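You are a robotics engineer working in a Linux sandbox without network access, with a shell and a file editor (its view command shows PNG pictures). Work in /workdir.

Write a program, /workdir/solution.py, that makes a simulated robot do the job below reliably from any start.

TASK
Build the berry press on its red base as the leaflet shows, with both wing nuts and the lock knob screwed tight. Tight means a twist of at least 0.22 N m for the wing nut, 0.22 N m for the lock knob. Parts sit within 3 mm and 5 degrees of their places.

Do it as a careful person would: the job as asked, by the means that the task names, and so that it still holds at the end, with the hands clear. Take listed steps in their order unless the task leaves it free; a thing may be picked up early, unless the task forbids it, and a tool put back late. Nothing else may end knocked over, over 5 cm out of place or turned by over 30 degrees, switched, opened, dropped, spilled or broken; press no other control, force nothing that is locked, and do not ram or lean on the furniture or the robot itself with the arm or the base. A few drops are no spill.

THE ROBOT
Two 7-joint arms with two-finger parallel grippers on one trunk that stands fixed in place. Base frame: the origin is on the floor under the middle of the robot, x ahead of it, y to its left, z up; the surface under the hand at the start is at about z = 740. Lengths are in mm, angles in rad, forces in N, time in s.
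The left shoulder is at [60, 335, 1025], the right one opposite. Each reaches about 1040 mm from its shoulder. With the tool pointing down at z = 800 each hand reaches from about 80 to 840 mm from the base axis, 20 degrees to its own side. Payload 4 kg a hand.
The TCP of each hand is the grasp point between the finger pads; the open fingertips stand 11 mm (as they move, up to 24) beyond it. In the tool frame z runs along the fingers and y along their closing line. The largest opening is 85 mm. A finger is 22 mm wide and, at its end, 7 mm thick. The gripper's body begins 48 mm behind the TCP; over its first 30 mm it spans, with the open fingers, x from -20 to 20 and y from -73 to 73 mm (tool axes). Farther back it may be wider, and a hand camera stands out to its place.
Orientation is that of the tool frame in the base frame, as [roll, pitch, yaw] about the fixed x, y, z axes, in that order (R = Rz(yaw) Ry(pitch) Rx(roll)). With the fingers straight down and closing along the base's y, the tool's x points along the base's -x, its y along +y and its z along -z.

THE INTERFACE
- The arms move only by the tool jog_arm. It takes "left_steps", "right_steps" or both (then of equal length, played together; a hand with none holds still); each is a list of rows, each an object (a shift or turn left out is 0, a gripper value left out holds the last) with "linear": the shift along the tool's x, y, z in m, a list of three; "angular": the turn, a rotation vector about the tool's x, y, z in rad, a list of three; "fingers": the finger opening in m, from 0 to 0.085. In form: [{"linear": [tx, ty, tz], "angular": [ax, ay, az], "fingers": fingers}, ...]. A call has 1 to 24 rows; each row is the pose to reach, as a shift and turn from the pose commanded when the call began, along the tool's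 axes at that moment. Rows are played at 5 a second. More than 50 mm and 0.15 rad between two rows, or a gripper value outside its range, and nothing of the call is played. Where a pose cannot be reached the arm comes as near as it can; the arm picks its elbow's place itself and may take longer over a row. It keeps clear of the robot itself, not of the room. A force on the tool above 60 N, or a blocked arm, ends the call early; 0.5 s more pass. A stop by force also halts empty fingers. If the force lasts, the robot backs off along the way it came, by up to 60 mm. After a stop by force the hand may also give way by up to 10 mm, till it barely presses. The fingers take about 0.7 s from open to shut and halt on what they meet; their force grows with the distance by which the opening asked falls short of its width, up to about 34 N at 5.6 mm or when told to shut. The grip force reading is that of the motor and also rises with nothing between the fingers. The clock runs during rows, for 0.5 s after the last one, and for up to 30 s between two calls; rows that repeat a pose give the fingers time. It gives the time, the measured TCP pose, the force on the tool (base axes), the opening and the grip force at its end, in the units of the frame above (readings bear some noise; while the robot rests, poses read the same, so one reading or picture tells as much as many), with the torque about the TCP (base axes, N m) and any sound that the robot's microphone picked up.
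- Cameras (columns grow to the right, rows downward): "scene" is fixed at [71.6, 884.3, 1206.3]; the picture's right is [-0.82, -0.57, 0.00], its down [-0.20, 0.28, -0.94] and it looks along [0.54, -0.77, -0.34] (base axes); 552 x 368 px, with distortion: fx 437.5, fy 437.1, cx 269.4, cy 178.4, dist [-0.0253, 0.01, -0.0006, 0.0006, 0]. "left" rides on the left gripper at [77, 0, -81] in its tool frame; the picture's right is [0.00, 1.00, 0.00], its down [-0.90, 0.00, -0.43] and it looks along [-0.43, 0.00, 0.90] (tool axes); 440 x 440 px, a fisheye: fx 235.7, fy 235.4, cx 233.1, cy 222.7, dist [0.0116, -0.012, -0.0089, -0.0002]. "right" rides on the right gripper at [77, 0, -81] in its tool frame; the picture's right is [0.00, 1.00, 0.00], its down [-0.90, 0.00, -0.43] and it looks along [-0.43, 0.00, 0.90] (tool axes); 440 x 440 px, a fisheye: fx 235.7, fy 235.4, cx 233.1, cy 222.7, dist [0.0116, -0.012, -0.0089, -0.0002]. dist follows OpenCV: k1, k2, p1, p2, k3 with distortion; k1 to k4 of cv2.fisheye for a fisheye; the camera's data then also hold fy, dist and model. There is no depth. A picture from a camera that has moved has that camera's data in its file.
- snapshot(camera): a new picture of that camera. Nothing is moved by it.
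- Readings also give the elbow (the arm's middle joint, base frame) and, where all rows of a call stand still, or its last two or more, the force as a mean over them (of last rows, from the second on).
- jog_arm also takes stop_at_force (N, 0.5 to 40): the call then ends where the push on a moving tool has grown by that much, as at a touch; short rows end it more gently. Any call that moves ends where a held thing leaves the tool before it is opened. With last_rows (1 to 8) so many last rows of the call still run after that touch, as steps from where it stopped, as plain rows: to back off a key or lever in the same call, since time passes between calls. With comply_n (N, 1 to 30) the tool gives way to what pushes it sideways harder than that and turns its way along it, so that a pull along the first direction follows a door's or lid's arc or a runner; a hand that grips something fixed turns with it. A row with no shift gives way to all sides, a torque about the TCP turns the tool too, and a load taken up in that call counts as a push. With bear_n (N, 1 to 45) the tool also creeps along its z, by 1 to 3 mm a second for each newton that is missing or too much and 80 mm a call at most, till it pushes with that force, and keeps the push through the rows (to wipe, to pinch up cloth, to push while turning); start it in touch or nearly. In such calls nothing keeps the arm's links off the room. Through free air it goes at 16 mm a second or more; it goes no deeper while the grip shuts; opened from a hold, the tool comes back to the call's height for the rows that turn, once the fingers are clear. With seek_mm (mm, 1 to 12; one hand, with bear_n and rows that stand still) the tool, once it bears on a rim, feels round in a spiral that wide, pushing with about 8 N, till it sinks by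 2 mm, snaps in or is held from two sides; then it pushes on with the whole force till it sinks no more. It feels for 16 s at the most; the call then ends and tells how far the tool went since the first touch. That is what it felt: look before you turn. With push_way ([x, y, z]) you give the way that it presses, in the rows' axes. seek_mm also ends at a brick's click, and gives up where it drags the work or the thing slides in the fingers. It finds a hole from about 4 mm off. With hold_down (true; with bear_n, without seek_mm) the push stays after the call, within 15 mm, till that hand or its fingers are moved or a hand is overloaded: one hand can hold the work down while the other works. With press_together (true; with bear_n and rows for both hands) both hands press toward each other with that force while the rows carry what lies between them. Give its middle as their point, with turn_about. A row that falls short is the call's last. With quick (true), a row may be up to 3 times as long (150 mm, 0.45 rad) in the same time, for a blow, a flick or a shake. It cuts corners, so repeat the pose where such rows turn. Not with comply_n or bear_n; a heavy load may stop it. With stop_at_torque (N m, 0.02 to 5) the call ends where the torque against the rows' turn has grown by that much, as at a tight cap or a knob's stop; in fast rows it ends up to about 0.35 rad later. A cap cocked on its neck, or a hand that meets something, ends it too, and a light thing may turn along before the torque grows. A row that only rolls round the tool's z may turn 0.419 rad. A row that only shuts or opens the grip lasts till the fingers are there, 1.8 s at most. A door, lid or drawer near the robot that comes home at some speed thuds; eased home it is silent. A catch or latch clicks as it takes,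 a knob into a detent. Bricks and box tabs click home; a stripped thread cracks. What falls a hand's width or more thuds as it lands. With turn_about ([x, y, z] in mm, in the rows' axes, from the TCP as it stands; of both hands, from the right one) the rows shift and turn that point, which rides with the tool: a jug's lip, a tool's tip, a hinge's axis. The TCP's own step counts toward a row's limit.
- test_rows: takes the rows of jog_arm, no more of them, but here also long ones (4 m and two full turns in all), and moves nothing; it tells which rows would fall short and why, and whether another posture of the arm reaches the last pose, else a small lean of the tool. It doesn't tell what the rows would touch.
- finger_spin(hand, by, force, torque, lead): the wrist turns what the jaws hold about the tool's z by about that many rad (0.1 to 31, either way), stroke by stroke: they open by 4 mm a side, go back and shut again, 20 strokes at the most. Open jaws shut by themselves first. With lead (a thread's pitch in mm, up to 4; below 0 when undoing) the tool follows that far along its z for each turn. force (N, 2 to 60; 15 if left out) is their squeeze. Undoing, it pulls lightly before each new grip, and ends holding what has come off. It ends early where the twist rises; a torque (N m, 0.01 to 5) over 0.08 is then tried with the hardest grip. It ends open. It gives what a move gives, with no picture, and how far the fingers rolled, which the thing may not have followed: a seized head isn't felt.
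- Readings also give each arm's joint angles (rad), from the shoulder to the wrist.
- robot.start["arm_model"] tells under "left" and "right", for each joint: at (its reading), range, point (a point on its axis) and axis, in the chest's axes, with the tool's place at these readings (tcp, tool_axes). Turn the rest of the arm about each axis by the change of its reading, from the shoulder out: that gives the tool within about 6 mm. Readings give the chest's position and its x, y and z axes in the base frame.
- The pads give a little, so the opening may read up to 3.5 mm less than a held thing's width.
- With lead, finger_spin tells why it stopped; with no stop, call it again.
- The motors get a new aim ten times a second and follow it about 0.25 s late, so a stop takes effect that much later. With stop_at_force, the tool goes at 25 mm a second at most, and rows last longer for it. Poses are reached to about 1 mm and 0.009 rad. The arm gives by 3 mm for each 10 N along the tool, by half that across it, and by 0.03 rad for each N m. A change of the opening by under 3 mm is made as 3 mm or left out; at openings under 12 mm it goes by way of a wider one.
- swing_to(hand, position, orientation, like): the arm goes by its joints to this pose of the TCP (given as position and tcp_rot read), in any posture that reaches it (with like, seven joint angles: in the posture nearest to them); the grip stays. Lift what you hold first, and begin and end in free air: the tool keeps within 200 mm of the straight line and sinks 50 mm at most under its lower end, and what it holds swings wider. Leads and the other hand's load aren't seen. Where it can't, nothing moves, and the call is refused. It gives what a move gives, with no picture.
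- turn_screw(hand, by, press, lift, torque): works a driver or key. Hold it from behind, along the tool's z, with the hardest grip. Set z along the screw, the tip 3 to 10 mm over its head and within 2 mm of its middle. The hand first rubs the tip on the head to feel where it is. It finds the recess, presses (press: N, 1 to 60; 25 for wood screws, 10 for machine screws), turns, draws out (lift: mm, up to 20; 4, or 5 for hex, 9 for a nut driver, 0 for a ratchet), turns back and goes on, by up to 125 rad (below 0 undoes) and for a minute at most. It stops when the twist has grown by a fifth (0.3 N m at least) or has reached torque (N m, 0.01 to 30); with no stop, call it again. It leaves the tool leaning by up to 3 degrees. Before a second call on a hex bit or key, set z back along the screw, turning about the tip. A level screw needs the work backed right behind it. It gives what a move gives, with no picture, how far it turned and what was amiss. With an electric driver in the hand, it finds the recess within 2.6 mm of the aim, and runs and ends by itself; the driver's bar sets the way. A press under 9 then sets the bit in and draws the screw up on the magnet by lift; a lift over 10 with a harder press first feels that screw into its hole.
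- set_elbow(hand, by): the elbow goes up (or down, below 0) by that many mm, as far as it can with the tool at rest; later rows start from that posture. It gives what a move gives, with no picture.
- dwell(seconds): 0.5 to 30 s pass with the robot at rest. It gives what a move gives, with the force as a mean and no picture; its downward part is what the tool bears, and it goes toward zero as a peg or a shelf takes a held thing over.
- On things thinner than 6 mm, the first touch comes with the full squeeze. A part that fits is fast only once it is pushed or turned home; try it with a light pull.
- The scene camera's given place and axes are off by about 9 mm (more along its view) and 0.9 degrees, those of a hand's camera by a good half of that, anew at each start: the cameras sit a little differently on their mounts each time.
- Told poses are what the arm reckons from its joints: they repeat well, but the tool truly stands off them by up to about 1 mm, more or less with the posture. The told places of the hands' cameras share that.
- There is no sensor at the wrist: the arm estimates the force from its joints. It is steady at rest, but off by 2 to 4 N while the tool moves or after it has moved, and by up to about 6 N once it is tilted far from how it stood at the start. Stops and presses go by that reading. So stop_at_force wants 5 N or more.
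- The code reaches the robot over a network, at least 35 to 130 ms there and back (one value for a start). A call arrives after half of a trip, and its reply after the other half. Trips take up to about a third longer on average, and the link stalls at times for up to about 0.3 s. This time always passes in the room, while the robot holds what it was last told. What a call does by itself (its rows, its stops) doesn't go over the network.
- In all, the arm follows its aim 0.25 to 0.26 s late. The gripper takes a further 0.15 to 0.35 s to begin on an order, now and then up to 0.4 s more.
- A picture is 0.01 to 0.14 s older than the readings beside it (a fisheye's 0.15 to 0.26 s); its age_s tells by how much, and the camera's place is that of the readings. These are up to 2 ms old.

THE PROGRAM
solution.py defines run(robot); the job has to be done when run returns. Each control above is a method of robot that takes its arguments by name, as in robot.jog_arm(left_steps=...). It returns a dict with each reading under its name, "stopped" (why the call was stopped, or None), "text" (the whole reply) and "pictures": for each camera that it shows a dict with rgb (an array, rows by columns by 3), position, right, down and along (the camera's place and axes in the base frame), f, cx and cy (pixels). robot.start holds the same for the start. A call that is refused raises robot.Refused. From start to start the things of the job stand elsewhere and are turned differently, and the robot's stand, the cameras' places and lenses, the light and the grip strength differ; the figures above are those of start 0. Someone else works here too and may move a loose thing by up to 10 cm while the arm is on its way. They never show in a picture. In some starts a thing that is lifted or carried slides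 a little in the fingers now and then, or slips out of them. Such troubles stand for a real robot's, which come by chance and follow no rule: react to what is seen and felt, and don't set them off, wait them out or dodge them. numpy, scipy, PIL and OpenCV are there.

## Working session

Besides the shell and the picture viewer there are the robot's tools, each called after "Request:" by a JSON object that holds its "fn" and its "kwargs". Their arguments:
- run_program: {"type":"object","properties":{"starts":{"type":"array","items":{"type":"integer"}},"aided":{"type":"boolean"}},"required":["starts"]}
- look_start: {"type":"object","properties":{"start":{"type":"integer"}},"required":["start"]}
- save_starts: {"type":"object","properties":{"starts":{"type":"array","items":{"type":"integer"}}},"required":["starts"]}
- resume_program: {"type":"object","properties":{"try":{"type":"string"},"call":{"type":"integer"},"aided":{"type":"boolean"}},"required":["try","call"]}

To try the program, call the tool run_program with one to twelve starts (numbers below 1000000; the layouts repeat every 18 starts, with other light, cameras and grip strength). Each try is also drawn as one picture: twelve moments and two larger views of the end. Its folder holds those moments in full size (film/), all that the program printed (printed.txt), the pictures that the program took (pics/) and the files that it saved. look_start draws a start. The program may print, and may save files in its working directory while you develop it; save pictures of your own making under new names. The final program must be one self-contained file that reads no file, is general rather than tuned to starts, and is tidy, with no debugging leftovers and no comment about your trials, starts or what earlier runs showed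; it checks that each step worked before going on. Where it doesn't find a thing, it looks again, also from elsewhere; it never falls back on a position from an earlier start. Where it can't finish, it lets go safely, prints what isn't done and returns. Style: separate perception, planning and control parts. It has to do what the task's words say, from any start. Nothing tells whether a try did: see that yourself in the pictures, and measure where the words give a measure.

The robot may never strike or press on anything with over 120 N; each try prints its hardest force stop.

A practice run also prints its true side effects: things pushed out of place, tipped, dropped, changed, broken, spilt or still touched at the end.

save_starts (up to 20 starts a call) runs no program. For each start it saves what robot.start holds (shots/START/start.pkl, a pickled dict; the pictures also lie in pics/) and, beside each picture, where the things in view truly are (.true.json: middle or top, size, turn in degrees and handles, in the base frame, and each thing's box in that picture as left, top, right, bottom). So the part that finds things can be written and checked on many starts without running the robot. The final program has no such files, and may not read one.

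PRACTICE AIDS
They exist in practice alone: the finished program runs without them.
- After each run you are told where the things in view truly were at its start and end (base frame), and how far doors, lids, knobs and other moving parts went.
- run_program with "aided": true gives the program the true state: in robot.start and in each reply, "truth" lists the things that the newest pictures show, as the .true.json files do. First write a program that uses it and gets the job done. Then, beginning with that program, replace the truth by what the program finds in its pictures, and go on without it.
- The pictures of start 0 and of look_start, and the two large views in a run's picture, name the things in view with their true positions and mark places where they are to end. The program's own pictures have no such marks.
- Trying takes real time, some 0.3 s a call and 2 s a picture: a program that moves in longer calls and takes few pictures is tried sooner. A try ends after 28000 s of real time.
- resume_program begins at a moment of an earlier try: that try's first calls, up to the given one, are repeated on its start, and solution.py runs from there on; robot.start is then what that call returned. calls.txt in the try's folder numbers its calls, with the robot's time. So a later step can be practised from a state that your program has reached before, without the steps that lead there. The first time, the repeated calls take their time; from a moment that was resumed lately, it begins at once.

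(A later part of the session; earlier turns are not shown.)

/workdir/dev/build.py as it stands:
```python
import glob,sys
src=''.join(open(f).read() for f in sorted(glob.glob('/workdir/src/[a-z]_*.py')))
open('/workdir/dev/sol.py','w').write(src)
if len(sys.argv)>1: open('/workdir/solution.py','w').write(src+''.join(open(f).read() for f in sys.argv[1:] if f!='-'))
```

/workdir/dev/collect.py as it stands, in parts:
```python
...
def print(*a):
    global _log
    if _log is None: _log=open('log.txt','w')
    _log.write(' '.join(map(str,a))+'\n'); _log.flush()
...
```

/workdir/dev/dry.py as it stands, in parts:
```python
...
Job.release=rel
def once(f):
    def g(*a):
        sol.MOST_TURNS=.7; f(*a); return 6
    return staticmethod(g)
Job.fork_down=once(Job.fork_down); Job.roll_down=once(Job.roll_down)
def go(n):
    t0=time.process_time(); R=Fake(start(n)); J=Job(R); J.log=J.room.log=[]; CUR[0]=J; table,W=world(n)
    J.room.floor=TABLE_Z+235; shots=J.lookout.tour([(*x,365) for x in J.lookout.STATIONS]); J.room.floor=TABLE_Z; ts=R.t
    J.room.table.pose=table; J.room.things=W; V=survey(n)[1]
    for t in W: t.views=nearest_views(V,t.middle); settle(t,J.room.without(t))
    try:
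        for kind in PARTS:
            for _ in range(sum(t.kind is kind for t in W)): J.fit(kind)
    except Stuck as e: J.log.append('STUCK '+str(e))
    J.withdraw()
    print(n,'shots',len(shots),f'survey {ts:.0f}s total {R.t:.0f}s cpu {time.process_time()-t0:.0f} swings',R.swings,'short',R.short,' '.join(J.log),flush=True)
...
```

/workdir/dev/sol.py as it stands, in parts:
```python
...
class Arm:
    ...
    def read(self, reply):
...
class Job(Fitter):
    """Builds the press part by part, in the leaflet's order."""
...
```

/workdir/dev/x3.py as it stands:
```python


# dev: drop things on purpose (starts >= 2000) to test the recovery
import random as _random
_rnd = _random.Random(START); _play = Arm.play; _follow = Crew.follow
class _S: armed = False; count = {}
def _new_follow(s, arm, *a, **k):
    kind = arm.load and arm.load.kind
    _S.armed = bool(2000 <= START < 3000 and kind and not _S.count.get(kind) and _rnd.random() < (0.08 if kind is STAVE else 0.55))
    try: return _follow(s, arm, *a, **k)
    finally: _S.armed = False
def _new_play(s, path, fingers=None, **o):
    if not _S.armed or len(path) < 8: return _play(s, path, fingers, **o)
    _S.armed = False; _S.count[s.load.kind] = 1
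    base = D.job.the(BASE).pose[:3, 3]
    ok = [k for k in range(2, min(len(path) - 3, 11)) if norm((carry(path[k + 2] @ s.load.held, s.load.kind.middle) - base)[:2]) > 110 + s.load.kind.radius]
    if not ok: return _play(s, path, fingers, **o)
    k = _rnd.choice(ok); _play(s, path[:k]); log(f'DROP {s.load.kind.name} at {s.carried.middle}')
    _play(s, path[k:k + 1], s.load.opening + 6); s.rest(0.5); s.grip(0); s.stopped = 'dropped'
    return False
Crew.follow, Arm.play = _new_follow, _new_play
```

```bash
cd /workdir; python3 - <<'E'
import re
p='dev/dry.py'; s=open(p).read()
a=s.index('def once(f):'); b=s.index('def go(n):')
s=s[:a]+'''def once(f,static):
    def g(*a):
        next(f(*a)); yield 6, True
    return staticmethod(g) if static else g
Job.fork_strokes=once(Job.fork_strokes,False); Job.grip_strokes=once(Job.grip_strokes,True)
'''+s[b:]
open(p,'w').write(s)
E
export OMP_NUM_THREADS=1 OPENBLAS_NUM_THREADS=1; cd dev; python3 build.py; (timeout 300 python3 dry.py 0 > /tmp/a 2>&1 & timeout 300 python3 dry.py 5 > /tmp/b 2>&1; wait; cat /tmp/a /tmp/b)
```

```text
0 shots 10 survey 40s total 671s cpu 37 swings 15 short 0 stave:l52/w36/c0.1>38 stave:l20/w36/c0.4>70 stave:l20/w36/c-0.4>20 stave:l64/w36/c2.3>30 stave:l38/w36/c3.0>52 stave:l38/w36/c3.9>52 stave:l10/w36/c4.2/slide20>80T stave:l10/w12/c-0.3>10 SHOVEtave[823. 217.][-81. -34.]t20 stave:l20/w36/c3.7>70T stave:l20/w36/c1.9>20 hoop:l0/w19/c0.2>0 leeve:r12/w5/c1.4>12 unger:r24/w31/c-0.2>24 ssbar:r12/w10/c-0.4>12 g nut:r0/w44/c3.5>90 TWl0 g nut:r0/w44/c5.2>90 TWr3 andle:r24/w23/c1.1>24  knob:l24/w29/c1.1>24 TWl12
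5 shots 10 survey 38s total 733s cpu 49 swings 15 short 0 stave:l10/w36/c5.9>80T stave:r20/w36/c1.0 OPEN>70 stave:l0/w36/c-0.1>0 stave:l30/w36/c1.9>60 stave:l28/w36/c2.8>52 stave:l20/w36/c3.2>70T stave:l20/w36/c-2.8>20 stave:l52/w36/c4.1>38 stave:l20/w36/c4.0>70T stave:r0/w12/c0.0>0 stave:l20/w36/c4.0>70T stave:l10/w12/c-0.4>10 hoop:l0/w19/c0.2>0 leeve:r0/w5/c1.2>0 unger:r0/w31/c-0.9>0 ssbar:r12/w10/c-0.7>12 g nut:r0/w44/c3.5>90 TWr12 g nut:r0/w44/c3.5>90 TWr0 andle:r12/w23/c-1.3>12  knob:l12/w29/c1.1>12 TWr3
```

```bash
cd /workdir; python3 dev/build.py dev/wrap.py dev/x3.py; python3 -c "print(3006%18)"
```

```text
0
```

Request:
{"fn": "run_program", "kwargs": {"starts": [3006,3007,3008,3009,3010,3011,3012,3013,3014,3015,3016,3017], "aided": true}}

```text
start 3006: the program ran to its end; ended at 1745 s after 1012 calls; force stops 0; side effects: none; picture: runs/014_start3006/film.png
truly, at the start (base frame, mm): berry press base middle [619.0, 12.0, 849.0], turned -88.0 degrees; oak stave middle [621.0, 186.0, 746.0], turned 109.0 degrees; oak stave middle [579.0, 440.0, 746.0], turned 46.0 degrees; oak stave middle [458.0, 90.0, 746.0], turned -40.0 degrees; oak stave middle [780.0, 59.0, 746.0], turned 141.0 degrees; oak stave middle [660.0, 478.0, 797.0], turned -85.0 degrees; oak stave middle [728.0, 406.0, 751.0], turned -90.0 degrees; oak stave middle [823.0, 217.0, 746.0], turned 47.0 degrees; oak stave middle [888.0, 409.0, 746.0], turned -43.0 degrees; basket hoop middle [514.0, 274.0, 751.0], turned -76.0 degrees; sieve sleeve middle [767.0, -182.0, 802.0], turned 173.0 degrees; wooden plunger middle [833.0, -309.0, 804.0], turned -80.0 degrees; press crossbar middle [516.0, -371.0, 789.0], turned 71.0 degrees; press handle middle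 [628.0, -238.0, 749.0], turned -82.0 degrees; wing nut middle [725.0, -383.0, 749.0], turned 160.0 degrees; wing nut middle [755.0, -456.0, 749.0], turned 52.0 degrees
truly, at the end (base frame, mm): berry press base middle [619.0, 11.0, 849.0], turned -89.0 degrees; oak stave middle [688.0, 13.0, 837.0], turned 1.0 degrees; oak stave middle [592.0, -29.0, 837.0], turned 46.0 degrees; oak stave middle [573.0, 10.0, 837.0], turned 2.0 degrees; oak stave middle [670.0, 53.0, 837.0], turned 46.0 degrees; oak stave middle [632.0, -45.0, 837.0], turned -89.0 degrees; oak stave middle [629.0, 69.0, 837.0], turned -89.0 degrees; oak stave middle [672.0, -27.0, 837.0], turned -44.0 degrees; oak stave middle [589.0, 51.0, 837.0], turned -44.0 degrees; basket hoop middle [631.0, 11.0, 886.0], turned -150.0 degrees; sieve sleeve middle [630.0, 12.0, 842.0], turned -167.0 degrees; wooden plunger middle [631.0, 11.0, 844.0], turned -51.0 degrees; press crossbar middle [630.0, 11.0, 963.0], turned -88.0 degrees; press handle middle [630.0, 10.0, 993.0], turned -88.0 degrees; wing nut middle [628.0, 118.0, 958.0], turned 92.0 degrees; wing nut middle [633.0, -94.0, 958.0], turned 40.0 degrees
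arm cannot swing there (it found n | turns 6.2 | turns 6.2 | turns 2.3 DOUBT | lock knob is not screwed home | turns 8.0 | 1744s

start 3007: the program ran to its end; ended at 1735 s after 981 calls; force stops 0; side effects: none; picture: runs/014_start3007/film.png
truly, at the start (base frame, mm): berry press base middle [628.0, 1.0, 849.0], turned 0.0 degrees; oak stave middle [430.0, 110.0, 746.0], turned -19.0 degrees; oak stave middle [592.0, 162.0, 746.0], turned 98.0 degrees; oak stave middle [466.0, 455.0, 746.0], turned -45.0 degrees; oak stave middle [558.0, 229.0, 769.0], turned 179.0 degrees; oak stave middle [785.0, 186.0, 746.0], turned 125.0 degrees; oak stave middle [775.0, 441.0, 746.0], turned -149.0 degrees; oak stave middle [623.0, 539.0, 746.0], turned 49.0 degrees; oak stave middle [593.0, 418.0, 746.0], turned 85.0 degrees; basket hoop middle [527.0, 283.0, 751.0], turned -91.0 degrees; sieve sleeve middle [751.0, -161.0, 802.0], turned 92.0 degrees; wooden plunger middle [839.0, -323.0, 804.0], turned 46.0 degrees; press crossbar middle [470.0, -217.0, 797.0], turned -89.0 degrees; press handle middle [604.0, -235.0, 749.0], turned -62.0 degrees; wing nut middle [727.0, -352.0, 749.0], turned -25.0 degrees; wing nut middle [589.0, -379.0, 749.0], turned 122.0 degrees
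truly, at the end (base frame, mm): berry press base middle [628.0, 1.0, 849.0], turned 0.0 degrees; oak stave middle [571.0, 12.0, 837.0], turned 0.0 degrees; oak stave middle [668.0, 53.0, 837.0], turned 45.0 degrees; oak stave middle [627.0, 70.0, 837.0], turned -90.0 degrees; oak stave middle [628.0, -44.0, 837.0], turned -90.0 degrees; oak stave middle [668.0, -27.0, 837.0], turned -45.0 degrees; oak stave middle [588.0, -27.0, 837.0], turned 45.0 degrees; oak stave middle [587.0, 53.0, 837.0], turned -45.0 degrees; oak stave middle [685.0, 13.0, 837.0], turned -180.0 degrees; basket hoop middle [628.0, 14.0, 886.0], turned 164.0 degrees; sieve sleeve middle [628.0, 13.0, 842.0], turned 123.0 degrees; wooden plunger middle [627.0, 14.0, 844.0], turned 83.0 degrees; press crossbar middle [628.0, 12.0, 963.0], turned -180.0 degrees; press handle middle [628.0, 13.0, 993.0], turned -179.0 degrees; wing nut middle [522.0, 12.0, 958.0], turned 144.0 degrees; wing nut middle [734.0, 14.0, 958.0], turned 128.0 degrees
something is in way at stave | turns 6.2 | turns 6.2 | turns 6.6 | 1735s

start 3008: the program ran to its end; ended at 1791 s after 1045 calls; force stops 0; side effects: none; picture: runs/014_start3008/film.png
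truly, at the start (base frame, mm): berry press base middle [614.0, 20.0, 849.0], turned -90.0 degrees; oak stave middle [419.0, 325.0, 746.0], turned -33.0 degrees; oak stave middle [489.0, 454.0, 746.0], turned -27.0 degrees; oak stave middle [406.0, 127.0, 746.0], turned -1.0 degrees; oak stave middle [592.0, 420.0, 746.0], turned 47.0 degrees; oak stave middle [831.0, 389.0, 746.0], turned 163.0 degrees; oak stave middle [625.0, 568.0, 746.0], turned 92.0 degrees; oak stave middle [475.0, 144.0, 746.0], turned -107.0 degrees; oak stave middle [493.0, 374.0, 746.0], turned -66.0 degrees; basket hoop middle [520.0, 270.0, 751.0], turned -90.0 degrees; sieve sleeve middle [783.0, -80.0, 802.0], turned 93.0 degrees; wooden plunger middle [763.0, -339.0, 804.0], turned 49.0 degrees; press crossbar middle [452.0, -395.0, 797.0], turned 92.0 degrees; press handle middle [620.0, -199.0, 749.0], turned -83.0 degrees; wing nut middle [613.0, -329.0, 749.0], turned 34.0 degrees; wing nut middle [541.0, -339.0, 749.0], turned -148.0 degrees
truly, at the end (base frame, mm): berry press base middle [614.0, 20.0, 849.0], turned -90.0 degrees; oak stave middle [585.0, 60.0, 837.0], turned -46.0 degrees; oak stave middle [665.0, 60.0, 837.0], turned 45.0 degrees; oak stave middle [625.0, 76.0, 837.0], turned -90.0 degrees; oak stave middle [625.0, -37.0, 837.0], turned 90.0 degrees; oak stave middle [665.0, -21.0, 837.0], turned 135.0 degrees; oak stave middle [585.0, -21.0, 837.0], turned -135.0 degrees; oak stave middle [682.0, 19.0, 837.0], turned 0.0 degrees; oak stave middle [568.0, 20.0, 837.0], turned 0.0 degrees; basket hoop middle [625.0, 20.0, 886.0], turned -165.0 degrees; sieve sleeve middle [625.0, 19.0, 842.0], turned 97.0 degrees; wooden plunger middle [625.0, 19.0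, 844.0], turned 78.0 degrees; press crossbar middle [625.0, 19.0, 963.0], turned -90.0 degrees; press handle middle [625.0, 19.0, 993.0], turned -90.0 degrees; wing nut middle [625.0, 126.0, 958.0], turned 89.0 degrees; wing nut middle [625.0, -86.0, 958.0], turned 130.0 degrees
grasp of stave failed | turns 6.2 | turns 6.2 | turns 4.3 DOUBT | lock knob is not screwed home | turns 6.9 | 1791s

start 3009: the program ran to its end; ended at 2051 s after 1154 calls; force stops 0; side effects: none; picture: runs/014_start3009/film.png
truly, at the start (base frame, mm): berry press base middle [613.0, -30.0, 849.0], turned -90.0 degrees; oak stave middle [604.0, 462.0, 746.0], turned 118.0 degrees; oak stave middle [490.0, 353.0, 746.0], turned 74.0 degrees; oak stave middle [439.0, 43.0, 746.0], turned 108.0 degrees; oak stave middle [850.0, 302.0, 746.0], turned 160.0 degrees; oak stave middle [754.0, 46.0, 746.0], turned -139.0 degrees; oak stave middle [659.0, 135.0, 751.0], turned 90.0 degrees; oak stave middle [740.0, -47.0, 746.0], turned -126.0 degrees; oak stave middle [487.0, -27.0, 746.0], turned 141.0 degrees; basket hoop middle [507.0, 198.0, 751.0], turned 90.0 degrees; sieve sleeve middle [869.0, -280.0, 802.0], turned -156.0 degrees; wooden plunger middle [720.0, -406.0, 804.0], turned -106.0 degrees; press crossbar middle [493.0, -312.0, 799.0], turned -88.0 degrees; press handle middle [582.0, -241.0, 749.0], turned -90.0 degrees; wing nut middle [700.0, -237.0, 749.0], turned -33.0 degrees; wing nut middle [640.0, -314.0, 749.0], turned -31.0 degrees
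truly, at the end (base frame, mm): berry press base middle [613.0, -30.0, 849.0], turned -90.0 degrees; oak stave middle [584.0, 10.0, 837.0], turned -45.0 degrees; oak stave middle [585.0, -70.0, 837.0], turned 45.0 degrees; oak stave middle [625.0, 26.0, 837.0], turned -90.0 degrees; oak stave middle [625.0, -87.0, 837.0], turned 90.0 degrees; oak stave middle [682.0, -30.0, 837.0], turned 0.0 degrees; oak stave middle [568.0, -30.0, 837.0], turned 0.0 degrees; basket hoop middle [626.0, -29.0, 886.0], turned 45.0 degrees; sieve sleeve middle [624.0, -31.0, 842.0], turned -128.0 degrees; wooden plunger middle [624.0, -32.0, 844.0], turned -63.0 degrees; press crossbar middle [625.0, -31.0, 963.0], turned -90.0 degrees; press handle middle [626.0, -31.0, 993.0], turned -90.0 degrees; wing nut middle [625.0, -136.0, 958.0], turned -12.0 degrees; wing nut middle [625.0, 76.0, 958.0], turned 73.0 degrees; lock knob middle [625.0, -31.0, 1017.0], turned -17.0 degrees
something is in way at stave | stave does not go in | sleeve does not go in | crossbar is not seated | turns 6.3 | turns 6.1 | turns 6.6 | 2050s

start 3010: the program ran to its end; ended at 1985 s after 1155 calls; force stops 0; side effects: none; picture: runs/014_start3010/film.png
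truly, at the start (base frame, mm): berry press base middle [659.0, -104.0, 849.0], turned -95.0 degrees; oak stave middle [656.0, 322.0, 746.0], turned 141.0 degrees; oak stave middle [439.0, 24.0, 746.0], turned -56.0 degrees; oak stave middle [488.0, 403.0, 746.0], turned -138.0 degrees; oak stave middle [755.0, 41.0, 746.0], turned -72.0 degrees; oak stave middle [584.0, 389.0, 746.0], turned -10.0 degrees; oak stave middle [832.0, 199.0, 746.0], turned 83.0 degrees; oak stave middle [771.0, 362.0, 746.0], turned -108.0 degrees; oak stave middle [696.0, 76.0, 746.0], turned 97.0 degrees; basket hoop middle [502.0, 182.0, 751.0], turned -89.0 degrees; sieve sleeve middle [643.0, -334.0, 802.0], turned 100.0 degrees; wooden plunger middle [558.0, -484.0, 804.0], turned -84.0 degrees; press crossbar middle [449.0, -269.0, 792.0], turned -80.0 degrees; press handle middle [554.0, -585.0, 749.0], turned -169.0 degrees; wing nut middle [546.0, -355.0, 749.0], turned -61.0 degrees; wing nut middle [781.0, -359.0, 749.0], turned -83.0 degrees
truly, at the end (base frame, mm): berry press base middle [659.0, -104.0, 849.0], turned -95.0 degrees; oak stave middle [707.0, -149.0, 837.0], turned 130.0 degrees; oak stave middle [634.0, -61.0, 837.0], turned -50.0 degrees; oak stave middle [614.0, -100.0, 837.0], turned -5.0 degrees; oak stave middle [676.0, -48.0, 837.0], turned -95.0 degrees; oak stave middle [627.0, -142.0, 837.0], turned 39.0 degrees; oak stave middle [715.0, -69.0, 837.0], turned 39.0 degrees; oak stave middle [665.0, -162.0, 837.0], turned 85.0 degrees; oak stave middle [727.0, -110.0, 837.0], turned -5.0 degrees; basket hoop middle [670.0, -106.0, 886.0], turned -109.0 degrees; sieve sleeve middle [671.0, -105.0, 842.0], turned 153.0 degrees; wooden plunger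 middle [671.0, -106.0, 844.0], turned -41.0 degrees; press crossbar middle [671.0, -105.0, 963.0], turned 85.0 degrees; press handle middle [670.0, -105.0, 993.0], turned 85.0 degrees; wing nut middle [661.0, -211.0, 958.0], turned 34.0 degrees; wing nut middle [680.0, 0.0, 958.0], turned -93.0 degrees
halted on way (None) | turns 6.2 | grasp of wing nut failed | grasp of wing nut failed | wing nut is not where it was | turns 6.1 | turns 6.6 | 1985s

start 3011: the program ran to its end; ended at 1855 s after 1074 calls; force stops 0; side effects: none; picture: runs/014_start3011/film.png
truly, at the start (base frame, mm): berry press base middle [574.0, -16.0, 849.0], turned 177.0 degrees; oak stave middle [699.0, 173.0, 746.0], turned 40.0 degrees; oak stave middle [744.0, 42.0, 746.0], turned 18.0 degrees; oak stave middle [632.0, 448.0, 746.0], turned -83.0 degrees; oak stave middle [876.0, 248.0, 746.0], turned 27.0 degrees; oak stave middle [583.0, 330.0, 760.0], turned 36.0 degrees; oak stave middle [723.0, 117.0, 746.0], turned -119.0 degrees; oak stave middle [618.0, 182.0, 746.0], turned 83.0 degrees; oak stave middle [746.0, -102.0, 746.0], turned 146.0 degrees; basket hoop middle [497.0, 269.0, 751.0], turned 171.0 degrees; sieve sleeve middle [762.0, -242.0, 802.0], turned 116.0 degrees; wooden plunger middle [666.0, -468.0, 804.0], turned -99.0 degrees; press crossbar middle [449.0, -275.0, 799.0], turned -82.0 degrees; press handle middle [631.0, -214.0, 749.0], turned -108.0 degrees; wing nut middle [655.0, -336.0, 749.0], turned 16.0 degrees; wing nut middle [536.0, -332.0, 749.0], turned 149.0 degrees
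truly, at the end (base frame, mm): berry press base middle [575.0, -17.0, 849.0], turned 177.0 degrees; oak stave middle [631.0, -31.0, 837.0], turned -3.0 degrees; oak stave middle [577.0, 29.0, 837.0], turned -93.0 degrees; oak stave middle [613.0, -70.0, 837.0], turned -48.0 degrees; oak stave middle [616.0, 10.0, 837.0], turned 42.0 degrees; oak stave middle [532.0, -66.0, 837.0], turned -138.0 degrees; oak stave middle [518.0, -26.0, 837.0], turned -3.0 degrees; oak stave middle [536.0, 14.0, 837.0], turned -48.0 degrees; oak stave middle [572.0, -85.0, 837.0], turned 87.0 degrees; basket hoop middle [574.0, -28.0, 886.0], turned -171.0 degrees; sieve sleeve middle [574.0, -29.0, 842.0], turned 140.0 degrees; wooden plunger middle [574.0, -28.0, 844.0], turned 80.0 degrees; press crossbar middle [575.0, -28.0, 963.0], turned 177.0 degrees; press handle middle [575.0, -28.0, 993.0], turned -3.0 degrees; wing nut middle [680.0, -33.0, 958.0], turned 133.0 degrees; wing nut middle [469.0, -23.0, 958.0], turned 92.0 degrees
something is in way at hoop | turns 6.1 | turns 6.3 | turns 7.7 DOUBT | lock knob is not screwed home | turns 10.0 | 1855s

start 3012: the program ran to its end; ended at 605 s after 392 calls; force stops 0; side effects: none; picture: runs/014_start3012/film.png
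truly, at the start (base frame, mm): berry press base middle [664.0, -64.0, 849.0], turned 15.0 degrees; oak stave middle [851.0, 290.0, 746.0], turned -44.0 degrees; oak stave middle [554.0, 164.0, 763.0], turned 6.0 degrees; oak stave middle [718.0, 372.0, 746.0], turned 138.0 degrees; oak stave middle [623.0, 320.0, 797.0], turned -93.0 degrees; oak stave middle [542.0, 457.0, 746.0], turned 56.0 degrees; oak stave middle [830.0, 160.0, 746.0], turned -80.0 degrees; oak stave middle [756.0, 341.0, 754.0], turned -44.0 degrees; oak stave middle [813.0, 179.0, 758.0], turned 95.0 degrees; basket hoop middle [521.0, 159.0, 751.0], turned -94.0 degrees; sieve sleeve middle [721.0, -288.0, 802.0], turned -167.0 degrees; wooden plunger middle [778.0, -413.0, 804.0], turned -163.0 degrees; press crossbar middle [459.0, -246.0, 793.0], turned -99.0 degrees; press handle middle [592.0, -300.0, 749.0], turned 108.0 degrees; wing nut middle [540.0, -493.0, 749.0], turned -14.0 degrees; wing nut middle [726.0, -500.0, 749.0], turned -1.0 degrees
truly, at the end (base frame, mm): berry press base middle [664.0, -64.0, 849.0], turned 15.0 degrees; oak stave middle [632.0, -102.0, 837.0], turned -120.0 degrees; oak stave middle [710.0, -81.0, 837.0], turned -30.0 degrees; oak stave middle [520.0, 421.0, 797.0], turned 120.0 degrees; oak stave middle [646.0, 3.0, 837.0], turned -76.0 degrees; oak stave middle [676.0, -107.0, 837.0], turned -75.0 degrees; oak stave middle [830.0, 160.0, 746.0], turned -85.0 degrees; oak stave middle [612.0, -24.0, 837.0], turned 150.0 degrees; oak stave middle [606.0, -67.0, 837.0], turned -165.0 degrees; basket hoop middle [521.0, 159.0, 751.0], turned -94.0 degrees; sieve sleeve middle [721.0, -288.0, 802.0], turned -167.0 degrees; wooden plunger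 middle [778.0, -413.0, 804.0], turned -163.0 degrees; press crossbar middle [459.0, -246.0, 793.0], turned -99.0 degrees; press handle middle [592.0, -300.0, 749.0], turned 108.0 degrees; wing nut middle [540.0, -493.0, 749.0], turned -14.0 degrees; wing nut middle [726.0, -500.0, 749.0], turned -1.0 degrees
STUCK a stave could not be fitted
arm cannot swing there (it found n | arm cannot swing there (it found n | arm cannot swing there (it found n | arm cannot swing there (it found n | arm cannot swing there (it found n | arm cannot swing there (it found n | arm cannot swing there (it found n | arm cannot swing there (it found n | arm cannot swing there (it found n | arm cannot swing there (it found n | arm cannot swing there (it found n | arm cannot swing there (it found n | arm cannot swing there (it found n | arm cannot swing th | 605s

start 3013: the program ran to its end; ended at 1712 s after 1015 calls; force stops 0; side effects: none; picture: runs/014_start3013/film.png
truly, at the start (base frame, mm): berry press base middle [614.0, 70.0, 849.0], turned -90.0 degrees; oak stave middle [649.0, 521.0, 746.0], turned 120.0 degrees; oak stave middle [760.0, 219.0, 760.0], turned -67.0 degrees; oak stave middle [702.0, 509.0, 746.0], turned -55.0 degrees; oak stave middle [560.0, 416.0, 758.0], turned 88.0 degrees; oak stave middle [743.0, 228.0, 751.0], turned 113.0 degrees; oak stave middle [433.0, 185.0, 746.0], turned -11.0 degrees; oak stave middle [800.0, 49.0, 746.0], turned -159.0 degrees; oak stave middle [457.0, 549.0, 746.0], turned -155.0 degrees; basket hoop middle [512.0, 312.0, 751.0], turned -91.0 degrees; sieve sleeve middle [710.0, -144.0, 802.0], turned -11.0 degrees; wooden plunger middle [699.0, -288.0, 804.0], turned 122.0 degrees; press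 crossbar middle [518.0, -232.0, 799.0], turned -92.0 degrees; press handle middle [813.0, -186.0, 749.0], turned 81.0 degrees; wing nut middle [446.0, -27.0, 749.0], turned 166.0 degrees; wing nut middle [583.0, -196.0, 749.0], turned 115.0 degrees
truly, at the end (base frame, mm): berry press base middle [614.0, 69.0, 849.0], turned -90.0 degrees; oak stave middle [666.0, 109.0, 837.0], turned 45.0 degrees; oak stave middle [625.0, 126.0, 837.0], turned 90.0 degrees; oak stave middle [665.0, 28.0, 837.0], turned 135.0 degrees; oak stave middle [585.0, 109.0, 837.0], turned -45.0 degrees; oak stave middle [584.0, 29.0, 837.0], turned 45.0 degrees; oak stave middle [625.0, 12.0, 837.0], turned 90.0 degrees; oak stave middle [682.0, 68.0, 837.0], turned 0.0 degrees; oak stave middle [568.0, 69.0, 837.0], turned 0.0 degrees; basket hoop middle [625.0, 69.0, 886.0], turned 103.0 degrees; sieve sleeve middle [625.0, 69.0, 842.0], turned -21.0 degrees; wooden plunger middle [626.0, 70.0, 844.0], turned 165.0 degrees; press crossbar middle [625.0, 69.0, 963.0], turned 89.0 degrees; press handle middle [624.0, 69.0, 993.0], turned 90.0 degrees; wing nut middle [626.0, 175.0, 958.0], turned 88.0 degrees; wing nut middle [624.0, -37.0, 958.0], turned 133.0 degrees
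turns 6.2 | turns 6.2 | turns 6.6 DOUBT | lock knob is not screwed home | turns 7.4 | 1712s

start 3014: the program ran to its end; ended at 1830 s after 1084 calls; force stops 0; side effects: none; picture: runs/014_start3014/film.png
truly, at the start (base frame, mm): berry press base middle [664.0, 70.0, 849.0], turned -90.0 degrees; oak stave middle [481.0, 499.0, 746.0], turned 61.0 degrees; oak stave middle [828.0, 488.0, 746.0], turned 157.0 degrees; oak stave middle [672.0, 330.0, 797.0], turned -161.0 degrees; oak stave middle [672.0, 241.0, 746.0], turned -96.0 degrees; oak stave middle [488.0, 424.0, 797.0], turned 45.0 degrees; oak stave middle [489.0, 175.0, 746.0], turned -130.0 degrees; oak stave middle [723.0, 515.0, 746.0], turned 94.0 degrees; oak stave middle [841.0, -82.0, 746.0], turned 151.0 degrees; basket hoop middle [570.0, 320.0, 751.0], turned -90.0 degrees; sieve sleeve middle [680.0, -158.0, 802.0], turned 19.0 degrees; wooden plunger middle [919.0, -238.0, 804.0], turned 157.0 degrees; press crossbar middle [717.0, -371.0, 789.0], turned 177.0 degrees; press handle middle [514.0, 17.0, 749.0], turned -73.0 degrees; wing nut middle [581.0, -147.0, 749.0], turned 94.0 degrees; wing nut middle [600.0, -294.0, 749.0], turned 146.0 degrees
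truly, at the end (base frame, mm): berry press base middle [664.0, 69.0, 849.0], turned -90.0 degrees; oak stave middle [716.0, 109.0, 837.0], turned 45.0 degrees; oak stave middle [716.0, 29.0, 837.0], turned 135.0 degrees; oak stave middle [635.0, 110.0, 837.0], turned -44.0 degrees; oak stave middle [733.0, 69.0, 837.0], turned -1.0 degrees; oak stave middle [675.0, 12.0, 837.0], turned 90.0 degrees; oak stave middle [635.0, 29.0, 837.0], turned 45.0 degrees; oak stave middle [676.0, 126.0, 837.0], turned -90.0 degrees; oak stave middle [618.0, 69.0, 837.0], turned 0.0 degrees; basket hoop middle [676.0, 70.0, 886.0], turned -30.0 degrees; sieve sleeve middle [675.0, 69.0, 842.0], turned 45.0 degrees; wooden plunger middle [676.0, 70.0, 844.0], turned 179.0 degrees; press crossbar middle [676.0, 70.0, 963.0], turned -90.0 degrees; press handle middle [675.0, 70.0, 993.0], turned -90.0 degrees; wing nut middle [675.0, -37.0, 958.0], turned -1.0 degrees; wing nut middle [676.0, 175.0, 958.0], turned 85.0 degrees
crossbar is not seated | turns 6.2 | turns 6.3 | turns 4.9 DOUBT | lock knob is not screwed home | turns 8.0 | 1830s

start 3015: the program ran to its end; ended at 1822 s after 1061 calls; force stops 0; side effects: none; picture: runs/014_start3015/film.png
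truly, at the start (base frame, mm): berry press base middle [675.0, 88.0, 849.0], turned -179.0 degrees; oak stave middle [490.0, 480.0, 746.0], turned 84.0 degrees; oak stave middle [577.0, 547.0, 746.0], turned -1.0 degrees; oak stave middle [491.0, 55.0, 746.0], turned 167.0 degrees; oak stave middle [653.0, 400.0, 797.0], turned 69.0 degrees; oak stave middle [558.0, 409.0, 746.0], turned -116.0 degrees; oak stave middle [612.0, 443.0, 746.0], turned 26.0 degrees; oak stave middle [844.0, 311.0, 746.0], turned 3.0 degrees; oak stave middle [757.0, 279.0, 778.0], turned 9.0 degrees; basket hoop middle [468.0, 294.0, 751.0], turned -106.0 degrees; sieve sleeve middle [662.0, -196.0, 802.0], turned 93.0 degrees; wooden plunger middle [632.0, -372.0, 804.0], turned 93.0 degrees; press crossbar middle [475.0, -253.0, 799.0], turned -84.0 degrees; press handle middle [549.0, -163.0, 749.0], turned 88.0 degrees; wing nut middle [486.0, -88.0, 749.0], turned 14.0 degrees; wing nut middle [699.0, -86.0, 749.0], turned -41.0 degrees
truly, at the end (base frame, mm): berry press base middle [675.0, 87.0, 849.0], turned -179.0 degrees; oak stave middle [636.0, 35.0, 837.0], turned 46.0 degrees; oak stave middle [619.0, 75.0, 837.0], turned -179.0 degrees; oak stave middle [715.0, 117.0, 837.0], turned 46.0 degrees; oak stave middle [635.0, 116.0, 837.0], turned 136.0 degrees; oak stave middle [732.0, 77.0, 837.0], turned 1.0 degrees; oak stave middle [675.0, 133.0, 837.0], turned -89.0 degrees; oak stave middle [676.0, 19.0, 837.0], turned 91.0 degrees; basket hoop middle [675.0, 77.0, 886.0], turned 0.0 degrees; sieve sleeve middle [675.0, 76.0, 842.0], turned 121.0 degrees; wooden plunger middle [675.0, 77.0, 844.0], turned 124.0 degrees; press crossbar middle [674.0, 76.0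, 963.0], turned 0.0 degrees; press handle middle [674.0, 76.0, 993.0], turned -180.0 degrees; wing nut middle [569.0, 75.0, 958.0], turned -15.0 degrees; wing nut middle [781.0, 77.0, 958.0], turned 116.0 degrees; lock knob middle [674.0, 76.0, 1017.0], turned 0.0 degrees
stave did not come up | turns 6.2 | turns 6.2 | turns 1.7 DOUBT | lock knob is not screwed home | turns 8.0 | 1822s

start 3016: the program ran to its end; ended at 1514 s after 972 calls; force stops 0; side effects: none; picture: runs/014_start3016/film.png
truly, at the start (base frame, mm): berry press base middle [429.0, -514.0, 849.0], turned -43.0 degrees; oak stave middle [880.0, -241.0, 797.0], turned 127.0 degrees; oak stave middle [774.0, -272.0, 751.0], turned -70.0 degrees; oak stave middle [680.0, -91.0, 746.0], turned -29.0 degrees; oak stave middle [798.0, -506.0, 746.0], turned 103.0 degrees; oak stave middle [604.0, -348.0, 746.0], turned -96.0 degrees; oak stave middle [466.0, -332.0, 746.0], turned -29.0 degrees; oak stave middle [646.0, -563.0, 746.0], turned 93.0 degrees; oak stave middle [907.0, -383.0, 746.0], turned -127.0 degrees; basket hoop middle [577.0, -253.0, 751.0], turned 57.0 degrees; sieve sleeve middle [365.0, -716.0, 802.0], turned -157.0 degrees; wooden plunger middle [383.0, -903.0, 804.0], turned -144.0 degrees; press crossbar middle [125.0, -777.0, 755.0], turned -153.0 degrees; press handle middle [562.0, -673.0, 749.0], turned -171.0 degrees; wing nut middle [465.0, -810.0, 749.0], turned -63.0 degrees; wing nut middle [193.0, -893.0, 749.0], turned 169.0 degrees
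truly, at the end (base frame, mm): berry press base middle [429.0, -513.0, 849.0], turned -44.0 degrees; oak stave middle [478.0, -544.0, 837.0], turned 136.0 degrees; oak stave middle [494.0, -504.0, 837.0], turned -179.0 degrees; oak stave middle [438.0, -561.0, 838.0], turned 91.0 degrees; oak stave middle [476.0, -463.0, 837.0], turned -134.0 degrees; oak stave middle [380.0, -506.0, 837.0], turned 1.0 degrees; oak stave middle [397.0, -546.0, 837.0], turned 46.0 degrees; oak stave middle [436.0, -448.0, 837.0], turned -89.0 degrees; oak stave middle [395.0, -465.0, 838.0], turned -44.0 degrees; basket hoop middle [437.0, -505.0, 887.0], turned 42.0 degrees; sieve sleeve middle [437.0, -504.0, 842.0], turned 26.0 degrees; wooden plunger middle [438.0, -504.0, 844.0], turned 65.0 degrees; press crossbar middle [437.0, -506.0, 963.0], turned -44.0 degrees; press handle middle [562.0, -673.0, 749.0], turned -171.0 degrees; wing nut middle [361.0, -431.0, 966.0], turned -94.0 degrees; wing nut middle [513.0, -578.0, 958.0], turned 88.0 degrees
STUCK a wing nut is nowhere to be seen
grasp of crossbar failed | grasp of crossbar failed | wing nut did not come up | SLIP | turns 6.2 | wing nut has slipped out | 1514s

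start 3017: the program ran to its end; ended at 1843 s after 1053 calls; force stops 0; side effects: none; picture: runs/014_start3017/film.png
truly, at the start (base frame, mm): berry press base middle [675.0, -90.0, 849.0], turned -86.0 degrees; oak stave middle [615.0, 244.0, 746.0], turned -4.0 degrees; oak stave middle [620.0, 88.0, 746.0], turned -11.0 degrees; oak stave middle [859.0, 317.0, 746.0], turned 148.0 degrees; oak stave middle [579.0, 333.0, 746.0], turned -165.0 degrees; oak stave middle [477.0, 346.0, 746.0], turned -176.0 degrees; oak stave middle [472.0, 280.0, 746.0], turned 12.0 degrees; oak stave middle [786.0, 231.0, 768.0], turned 0.0 degrees; oak stave middle [657.0, 319.0, 752.0], turned -135.0 degrees; basket hoop middle [498.0, 161.0, 751.0], turned -5.0 degrees; sieve sleeve middle [789.0, -339.0, 802.0], turned -52.0 degrees; wooden plunger middle [556.0, -562.0, 804.0], turned -131.0 degrees; press crossbar middle [414.0, -413.0, 789.0], turned -93.0 degrees; press handle middle [531.0, -123.0, 749.0], turned 89.0 degrees; wing nut middle [400.0, -152.0, 749.0], turned -98.0 degrees; wing nut middle [635.0, -264.0, 749.0], turned 6.0 degrees
truly, at the end (base frame, mm): berry press base middle [675.0, -90.0, 849.0], turned -86.0 degrees; oak stave middle [743.0, -86.0, 837.0], turned 4.0 degrees; oak stave middle [644.0, -51.0, 837.0], turned -41.0 degrees; oak stave middle [649.0, -132.0, 837.0], turned 49.0 degrees; oak stave middle [683.0, -32.0, 837.0], turned -87.0 degrees; oak stave middle [630.0, -93.0, 837.0], turned -176.0 degrees; basket hoop middle [686.0, -90.0, 886.0], turned -63.0 degrees; sieve sleeve middle [687.0, -89.0, 842.0], turned -37.0 degrees; wooden plunger middle [686.0, -88.0, 844.0], turned -81.0 degrees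; press crossbar middle [686.0, -89.0, 963.0], turned 94.0 degrees; press handle middle [687.0, -89.0, 993.0], turned 94.0 degrees; wing nut middle [680.0, 17.0, 958.0], turned 70.0 degrees; wing nut middle [693.0, -195.0, 958.0], turned 116.0 degrees; lock knob middle [686.0, -89.0, 1017.0], turned 25.0 degrees
stave does not go in | turns 6.2 | turns 6.1 | turns 6.6 | 1842s
```

```bash
cd /workdir; cat dev/lg.sh dev/cl.sh; tail -12 runs/014_start3006/log.txt; grep -n "MISHAP" runs/014_start3012/log.txt | head -5; grep -h "WRENCH" runs/014_*/log.txt | cut -c1-120
```

```text
#!/bin/bash
# lg.sh run from to : compact log
awk -v a=${2:-0} -v b=${3:-99999} '{n=substr($1,2)+0; if(n>=a&&n<=b) print}' /workdir/runs/$1/log.txt | sed -E 's/ +/ /g; s/\[ /[/g; s/ \]/]/g; s/^\[([0-9]+) [0-9]+s\]/\1/; s/support/su/; s/shown/sh/; s/est-true/e-t/; s/\.( |\])/\1/g' | cut -c1-170
#!/bin/bash
awk -v a=${2:-0} -v b=${3:-99999} '{n=$1+0; if(n>=a&&n<=b) print}' /workdir/runs/$1/calls.log | sed -E "s/ +/ /g; s/\[ /[/g; s/ \]/]/g; s/jog_arm //; s/'//g; s/stop_at_//; s/\.( |\])/\1/g" | grep -v snapshot | cut -c1-${4:-170}
[850 1391s]  on seat support 0.68 shown 1.00 views 1 misfit 0.31 moved [ 0.  -0.  -0.9] no truth
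[850 1391s] TWIST ('left', 12, array([ 0.5,  0.7,  0. ,  0.9,  0. ,  1.3, -0.1]))
[854 1400s]  press support 0.62 shown 0.50 moved [-1.5 -0.6 -0.4] est-true [-0.8 -1.2  0.1] tilt 0/0 yaw -88/-88
[897 1500s]  turns 2.3 DOUBT
[900 1502s]  on thread score 0.61 shown 1.00 moved [-1.  -0.9 -7.9] no truth
[900 1502s] MISHAP the lock knob is not screwed home
[900 1502s] TWIST ('right', 12, array([ 0.6,  0.7, -0. ,  0.8,  0. ,  1.4, -0.2]))
[905 1513s]  press support 0.66 shown 0.53 moved [ 1.1  0.1 -0.2] est-true [ 0.3 -1.2  0.3] tilt 0/0 yaw -88/-88
[1007 1739s]  turns 8.0
[1010 1741s]  on thread score 0.64 shown 1.00 moved [-0.3  0.4 -7.6] no truth
[1010 1741s] STATE lock knob cpu 79
[1011 1744s] END cpu 79
82:[335 537s] MISHAP the arm cannot swing there (it found no way there; nothing moved)
83:[336 539s] MISHAP the arm cannot swing there (it found no way there; nothing moved)
84:[337 541s] MISHAP the arm cannot swing there (it found no way there; nothing moved)
85:[338 543s] MISHAP the arm cannot swing there (it found no way there; nothing moved)
86:[339 545s] MISHAP the arm cannot swing there (it found no way there; nothing moved)
[660 1058s]  WRENCH True calls 5 est-true [-0.9 -0.5  8. ] tilt 0/0 yaw -66/92
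[782 1303s]  WRENCH True calls 7 est-true [-0.2 -0.9  8. ] tilt 0/0 yaw -111/40
[620 997s]  WRENCH False calls 15 est-true [-0.1 -0.2  4. ] tilt 0/0 yaw -22/161
[667 1100s]  WRENCH True calls 8 est-true [-0.1 -0.2  8. ] tilt 0/0 yaw -22/127
[791 1355s]  WRENCH True calls 7 est-true [-0.4  0.6  8. ] tilt 0/0 yaw 0/144
[711 1140s]  WRENCH True calls 6 est-true [ 0.3 -0.7  8. ] tilt 0/0 yaw -68/89
[836 1393s]  WRENCH True calls 6 est-true [-0.7 -0.5  8. ] tilt 0/0 yaw -23/129
[836 1433s]  WRENCH True calls 10 est-true [-1.7  0.6  8. ] tilt 0/0 yaw -113/-12
[963 1686s]  WRENCH True calls 8 est-true [-0.7 -0.6  8. ] tilt 0/0 yaw -90/72
[759 1244s]  WRENCH True calls 6 est-true [-0.4 -0.   8. ] tilt 0/0 yaw -118/34
[966 1623s]  WRENCH True calls 8 est-true [0.2 0.2 8. ] tilt 0/0 yaw -73/-93
[677 1068s]  WRENCH True calls 7 est-true [0.9 0.  8. ] tilt 0/0 yaw -26/133
[808 1323s]  WRENCH True calls 7 est-true [0.8 0.5 8. ] tilt 0/0 yaw -3/91
[648 1015s]  WRENCH True calls 8 est-true [0.3 1.1 8. ] tilt 0/0 yaw -68/87
[775 1265s]  WRENCH True calls 8 est-true [ 0.2 -0.5  8. ] tilt 0/0 yaw -23/133
[730 1131s]  WRENCH True calls 7 est-true [-0.1 -0.8  8. ] tilt 0/0 yaw -68/85
[854 1377s]  WRENCH True calls 9 est-true [-0.6 -0.2  8. ] tilt 0/0 yaw -90/-1
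[696 1118s]  WRENCH False calls 15 est-true [ 0.3 -1.6  8. ] tilt 0/0 yaw -22/142
[708 1132s]  WRENCH True calls 9 est-true [ 0.3 -1.6  8. ] tilt 0/0 yaw -22/116
[835 1382s]  WRENCH True calls 9 est-true [-0.5  0.5  8. ] tilt 0/0 yaw -157/-15
[778 1201s]  WRENCH True calls 7 est-true [0.6 0.9 8. ] tilt 0/0 yaw -66/88
[724 1188s]  WRENCH True calls 6 est-true [-0.1 -0.3  8. ] tilt 0/0 yaw -41/116
[858 1461s]  WRENCH True calls 8 est-true [-0.5  0.4  8. ] tilt 0/0 yaw -86/70
```

```bash
cd /workdir; ls runs/014_start3006; cat runs/014_start3006/printed.txt | head; ls runs/014_start3006/*.json runs/014_start3006/*.txt
```

```text
calls.log
calls.txt
film
film.png
log.txt
looks.pkl
pics
printed.txt
solution.py
state_1010.pkl
state_119.pkl
state_154.pkl
state_192.pkl
state_233.pkl
state_268.pkl
state_338.pkl
state_420.pkl
state_450.pkl
state_47.pkl
state_482.pkl
state_513.pkl
state_544.pkl
state_664.pkl
state_786.pkl
state_81.pkl
state_820.pkl
arm cannot swing there (it found n | turns 6.2 | turns 6.2 | turns 2.3 DOUBT | lock knob is not screwed home | turns 8.0 | 1744s
runs/014_start3006/calls.txt
runs/014_start3006/log.txt
runs/014_start3006/printed.txtls: cannot access 'runs/014_start3006/*.json': No such file or directory
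```

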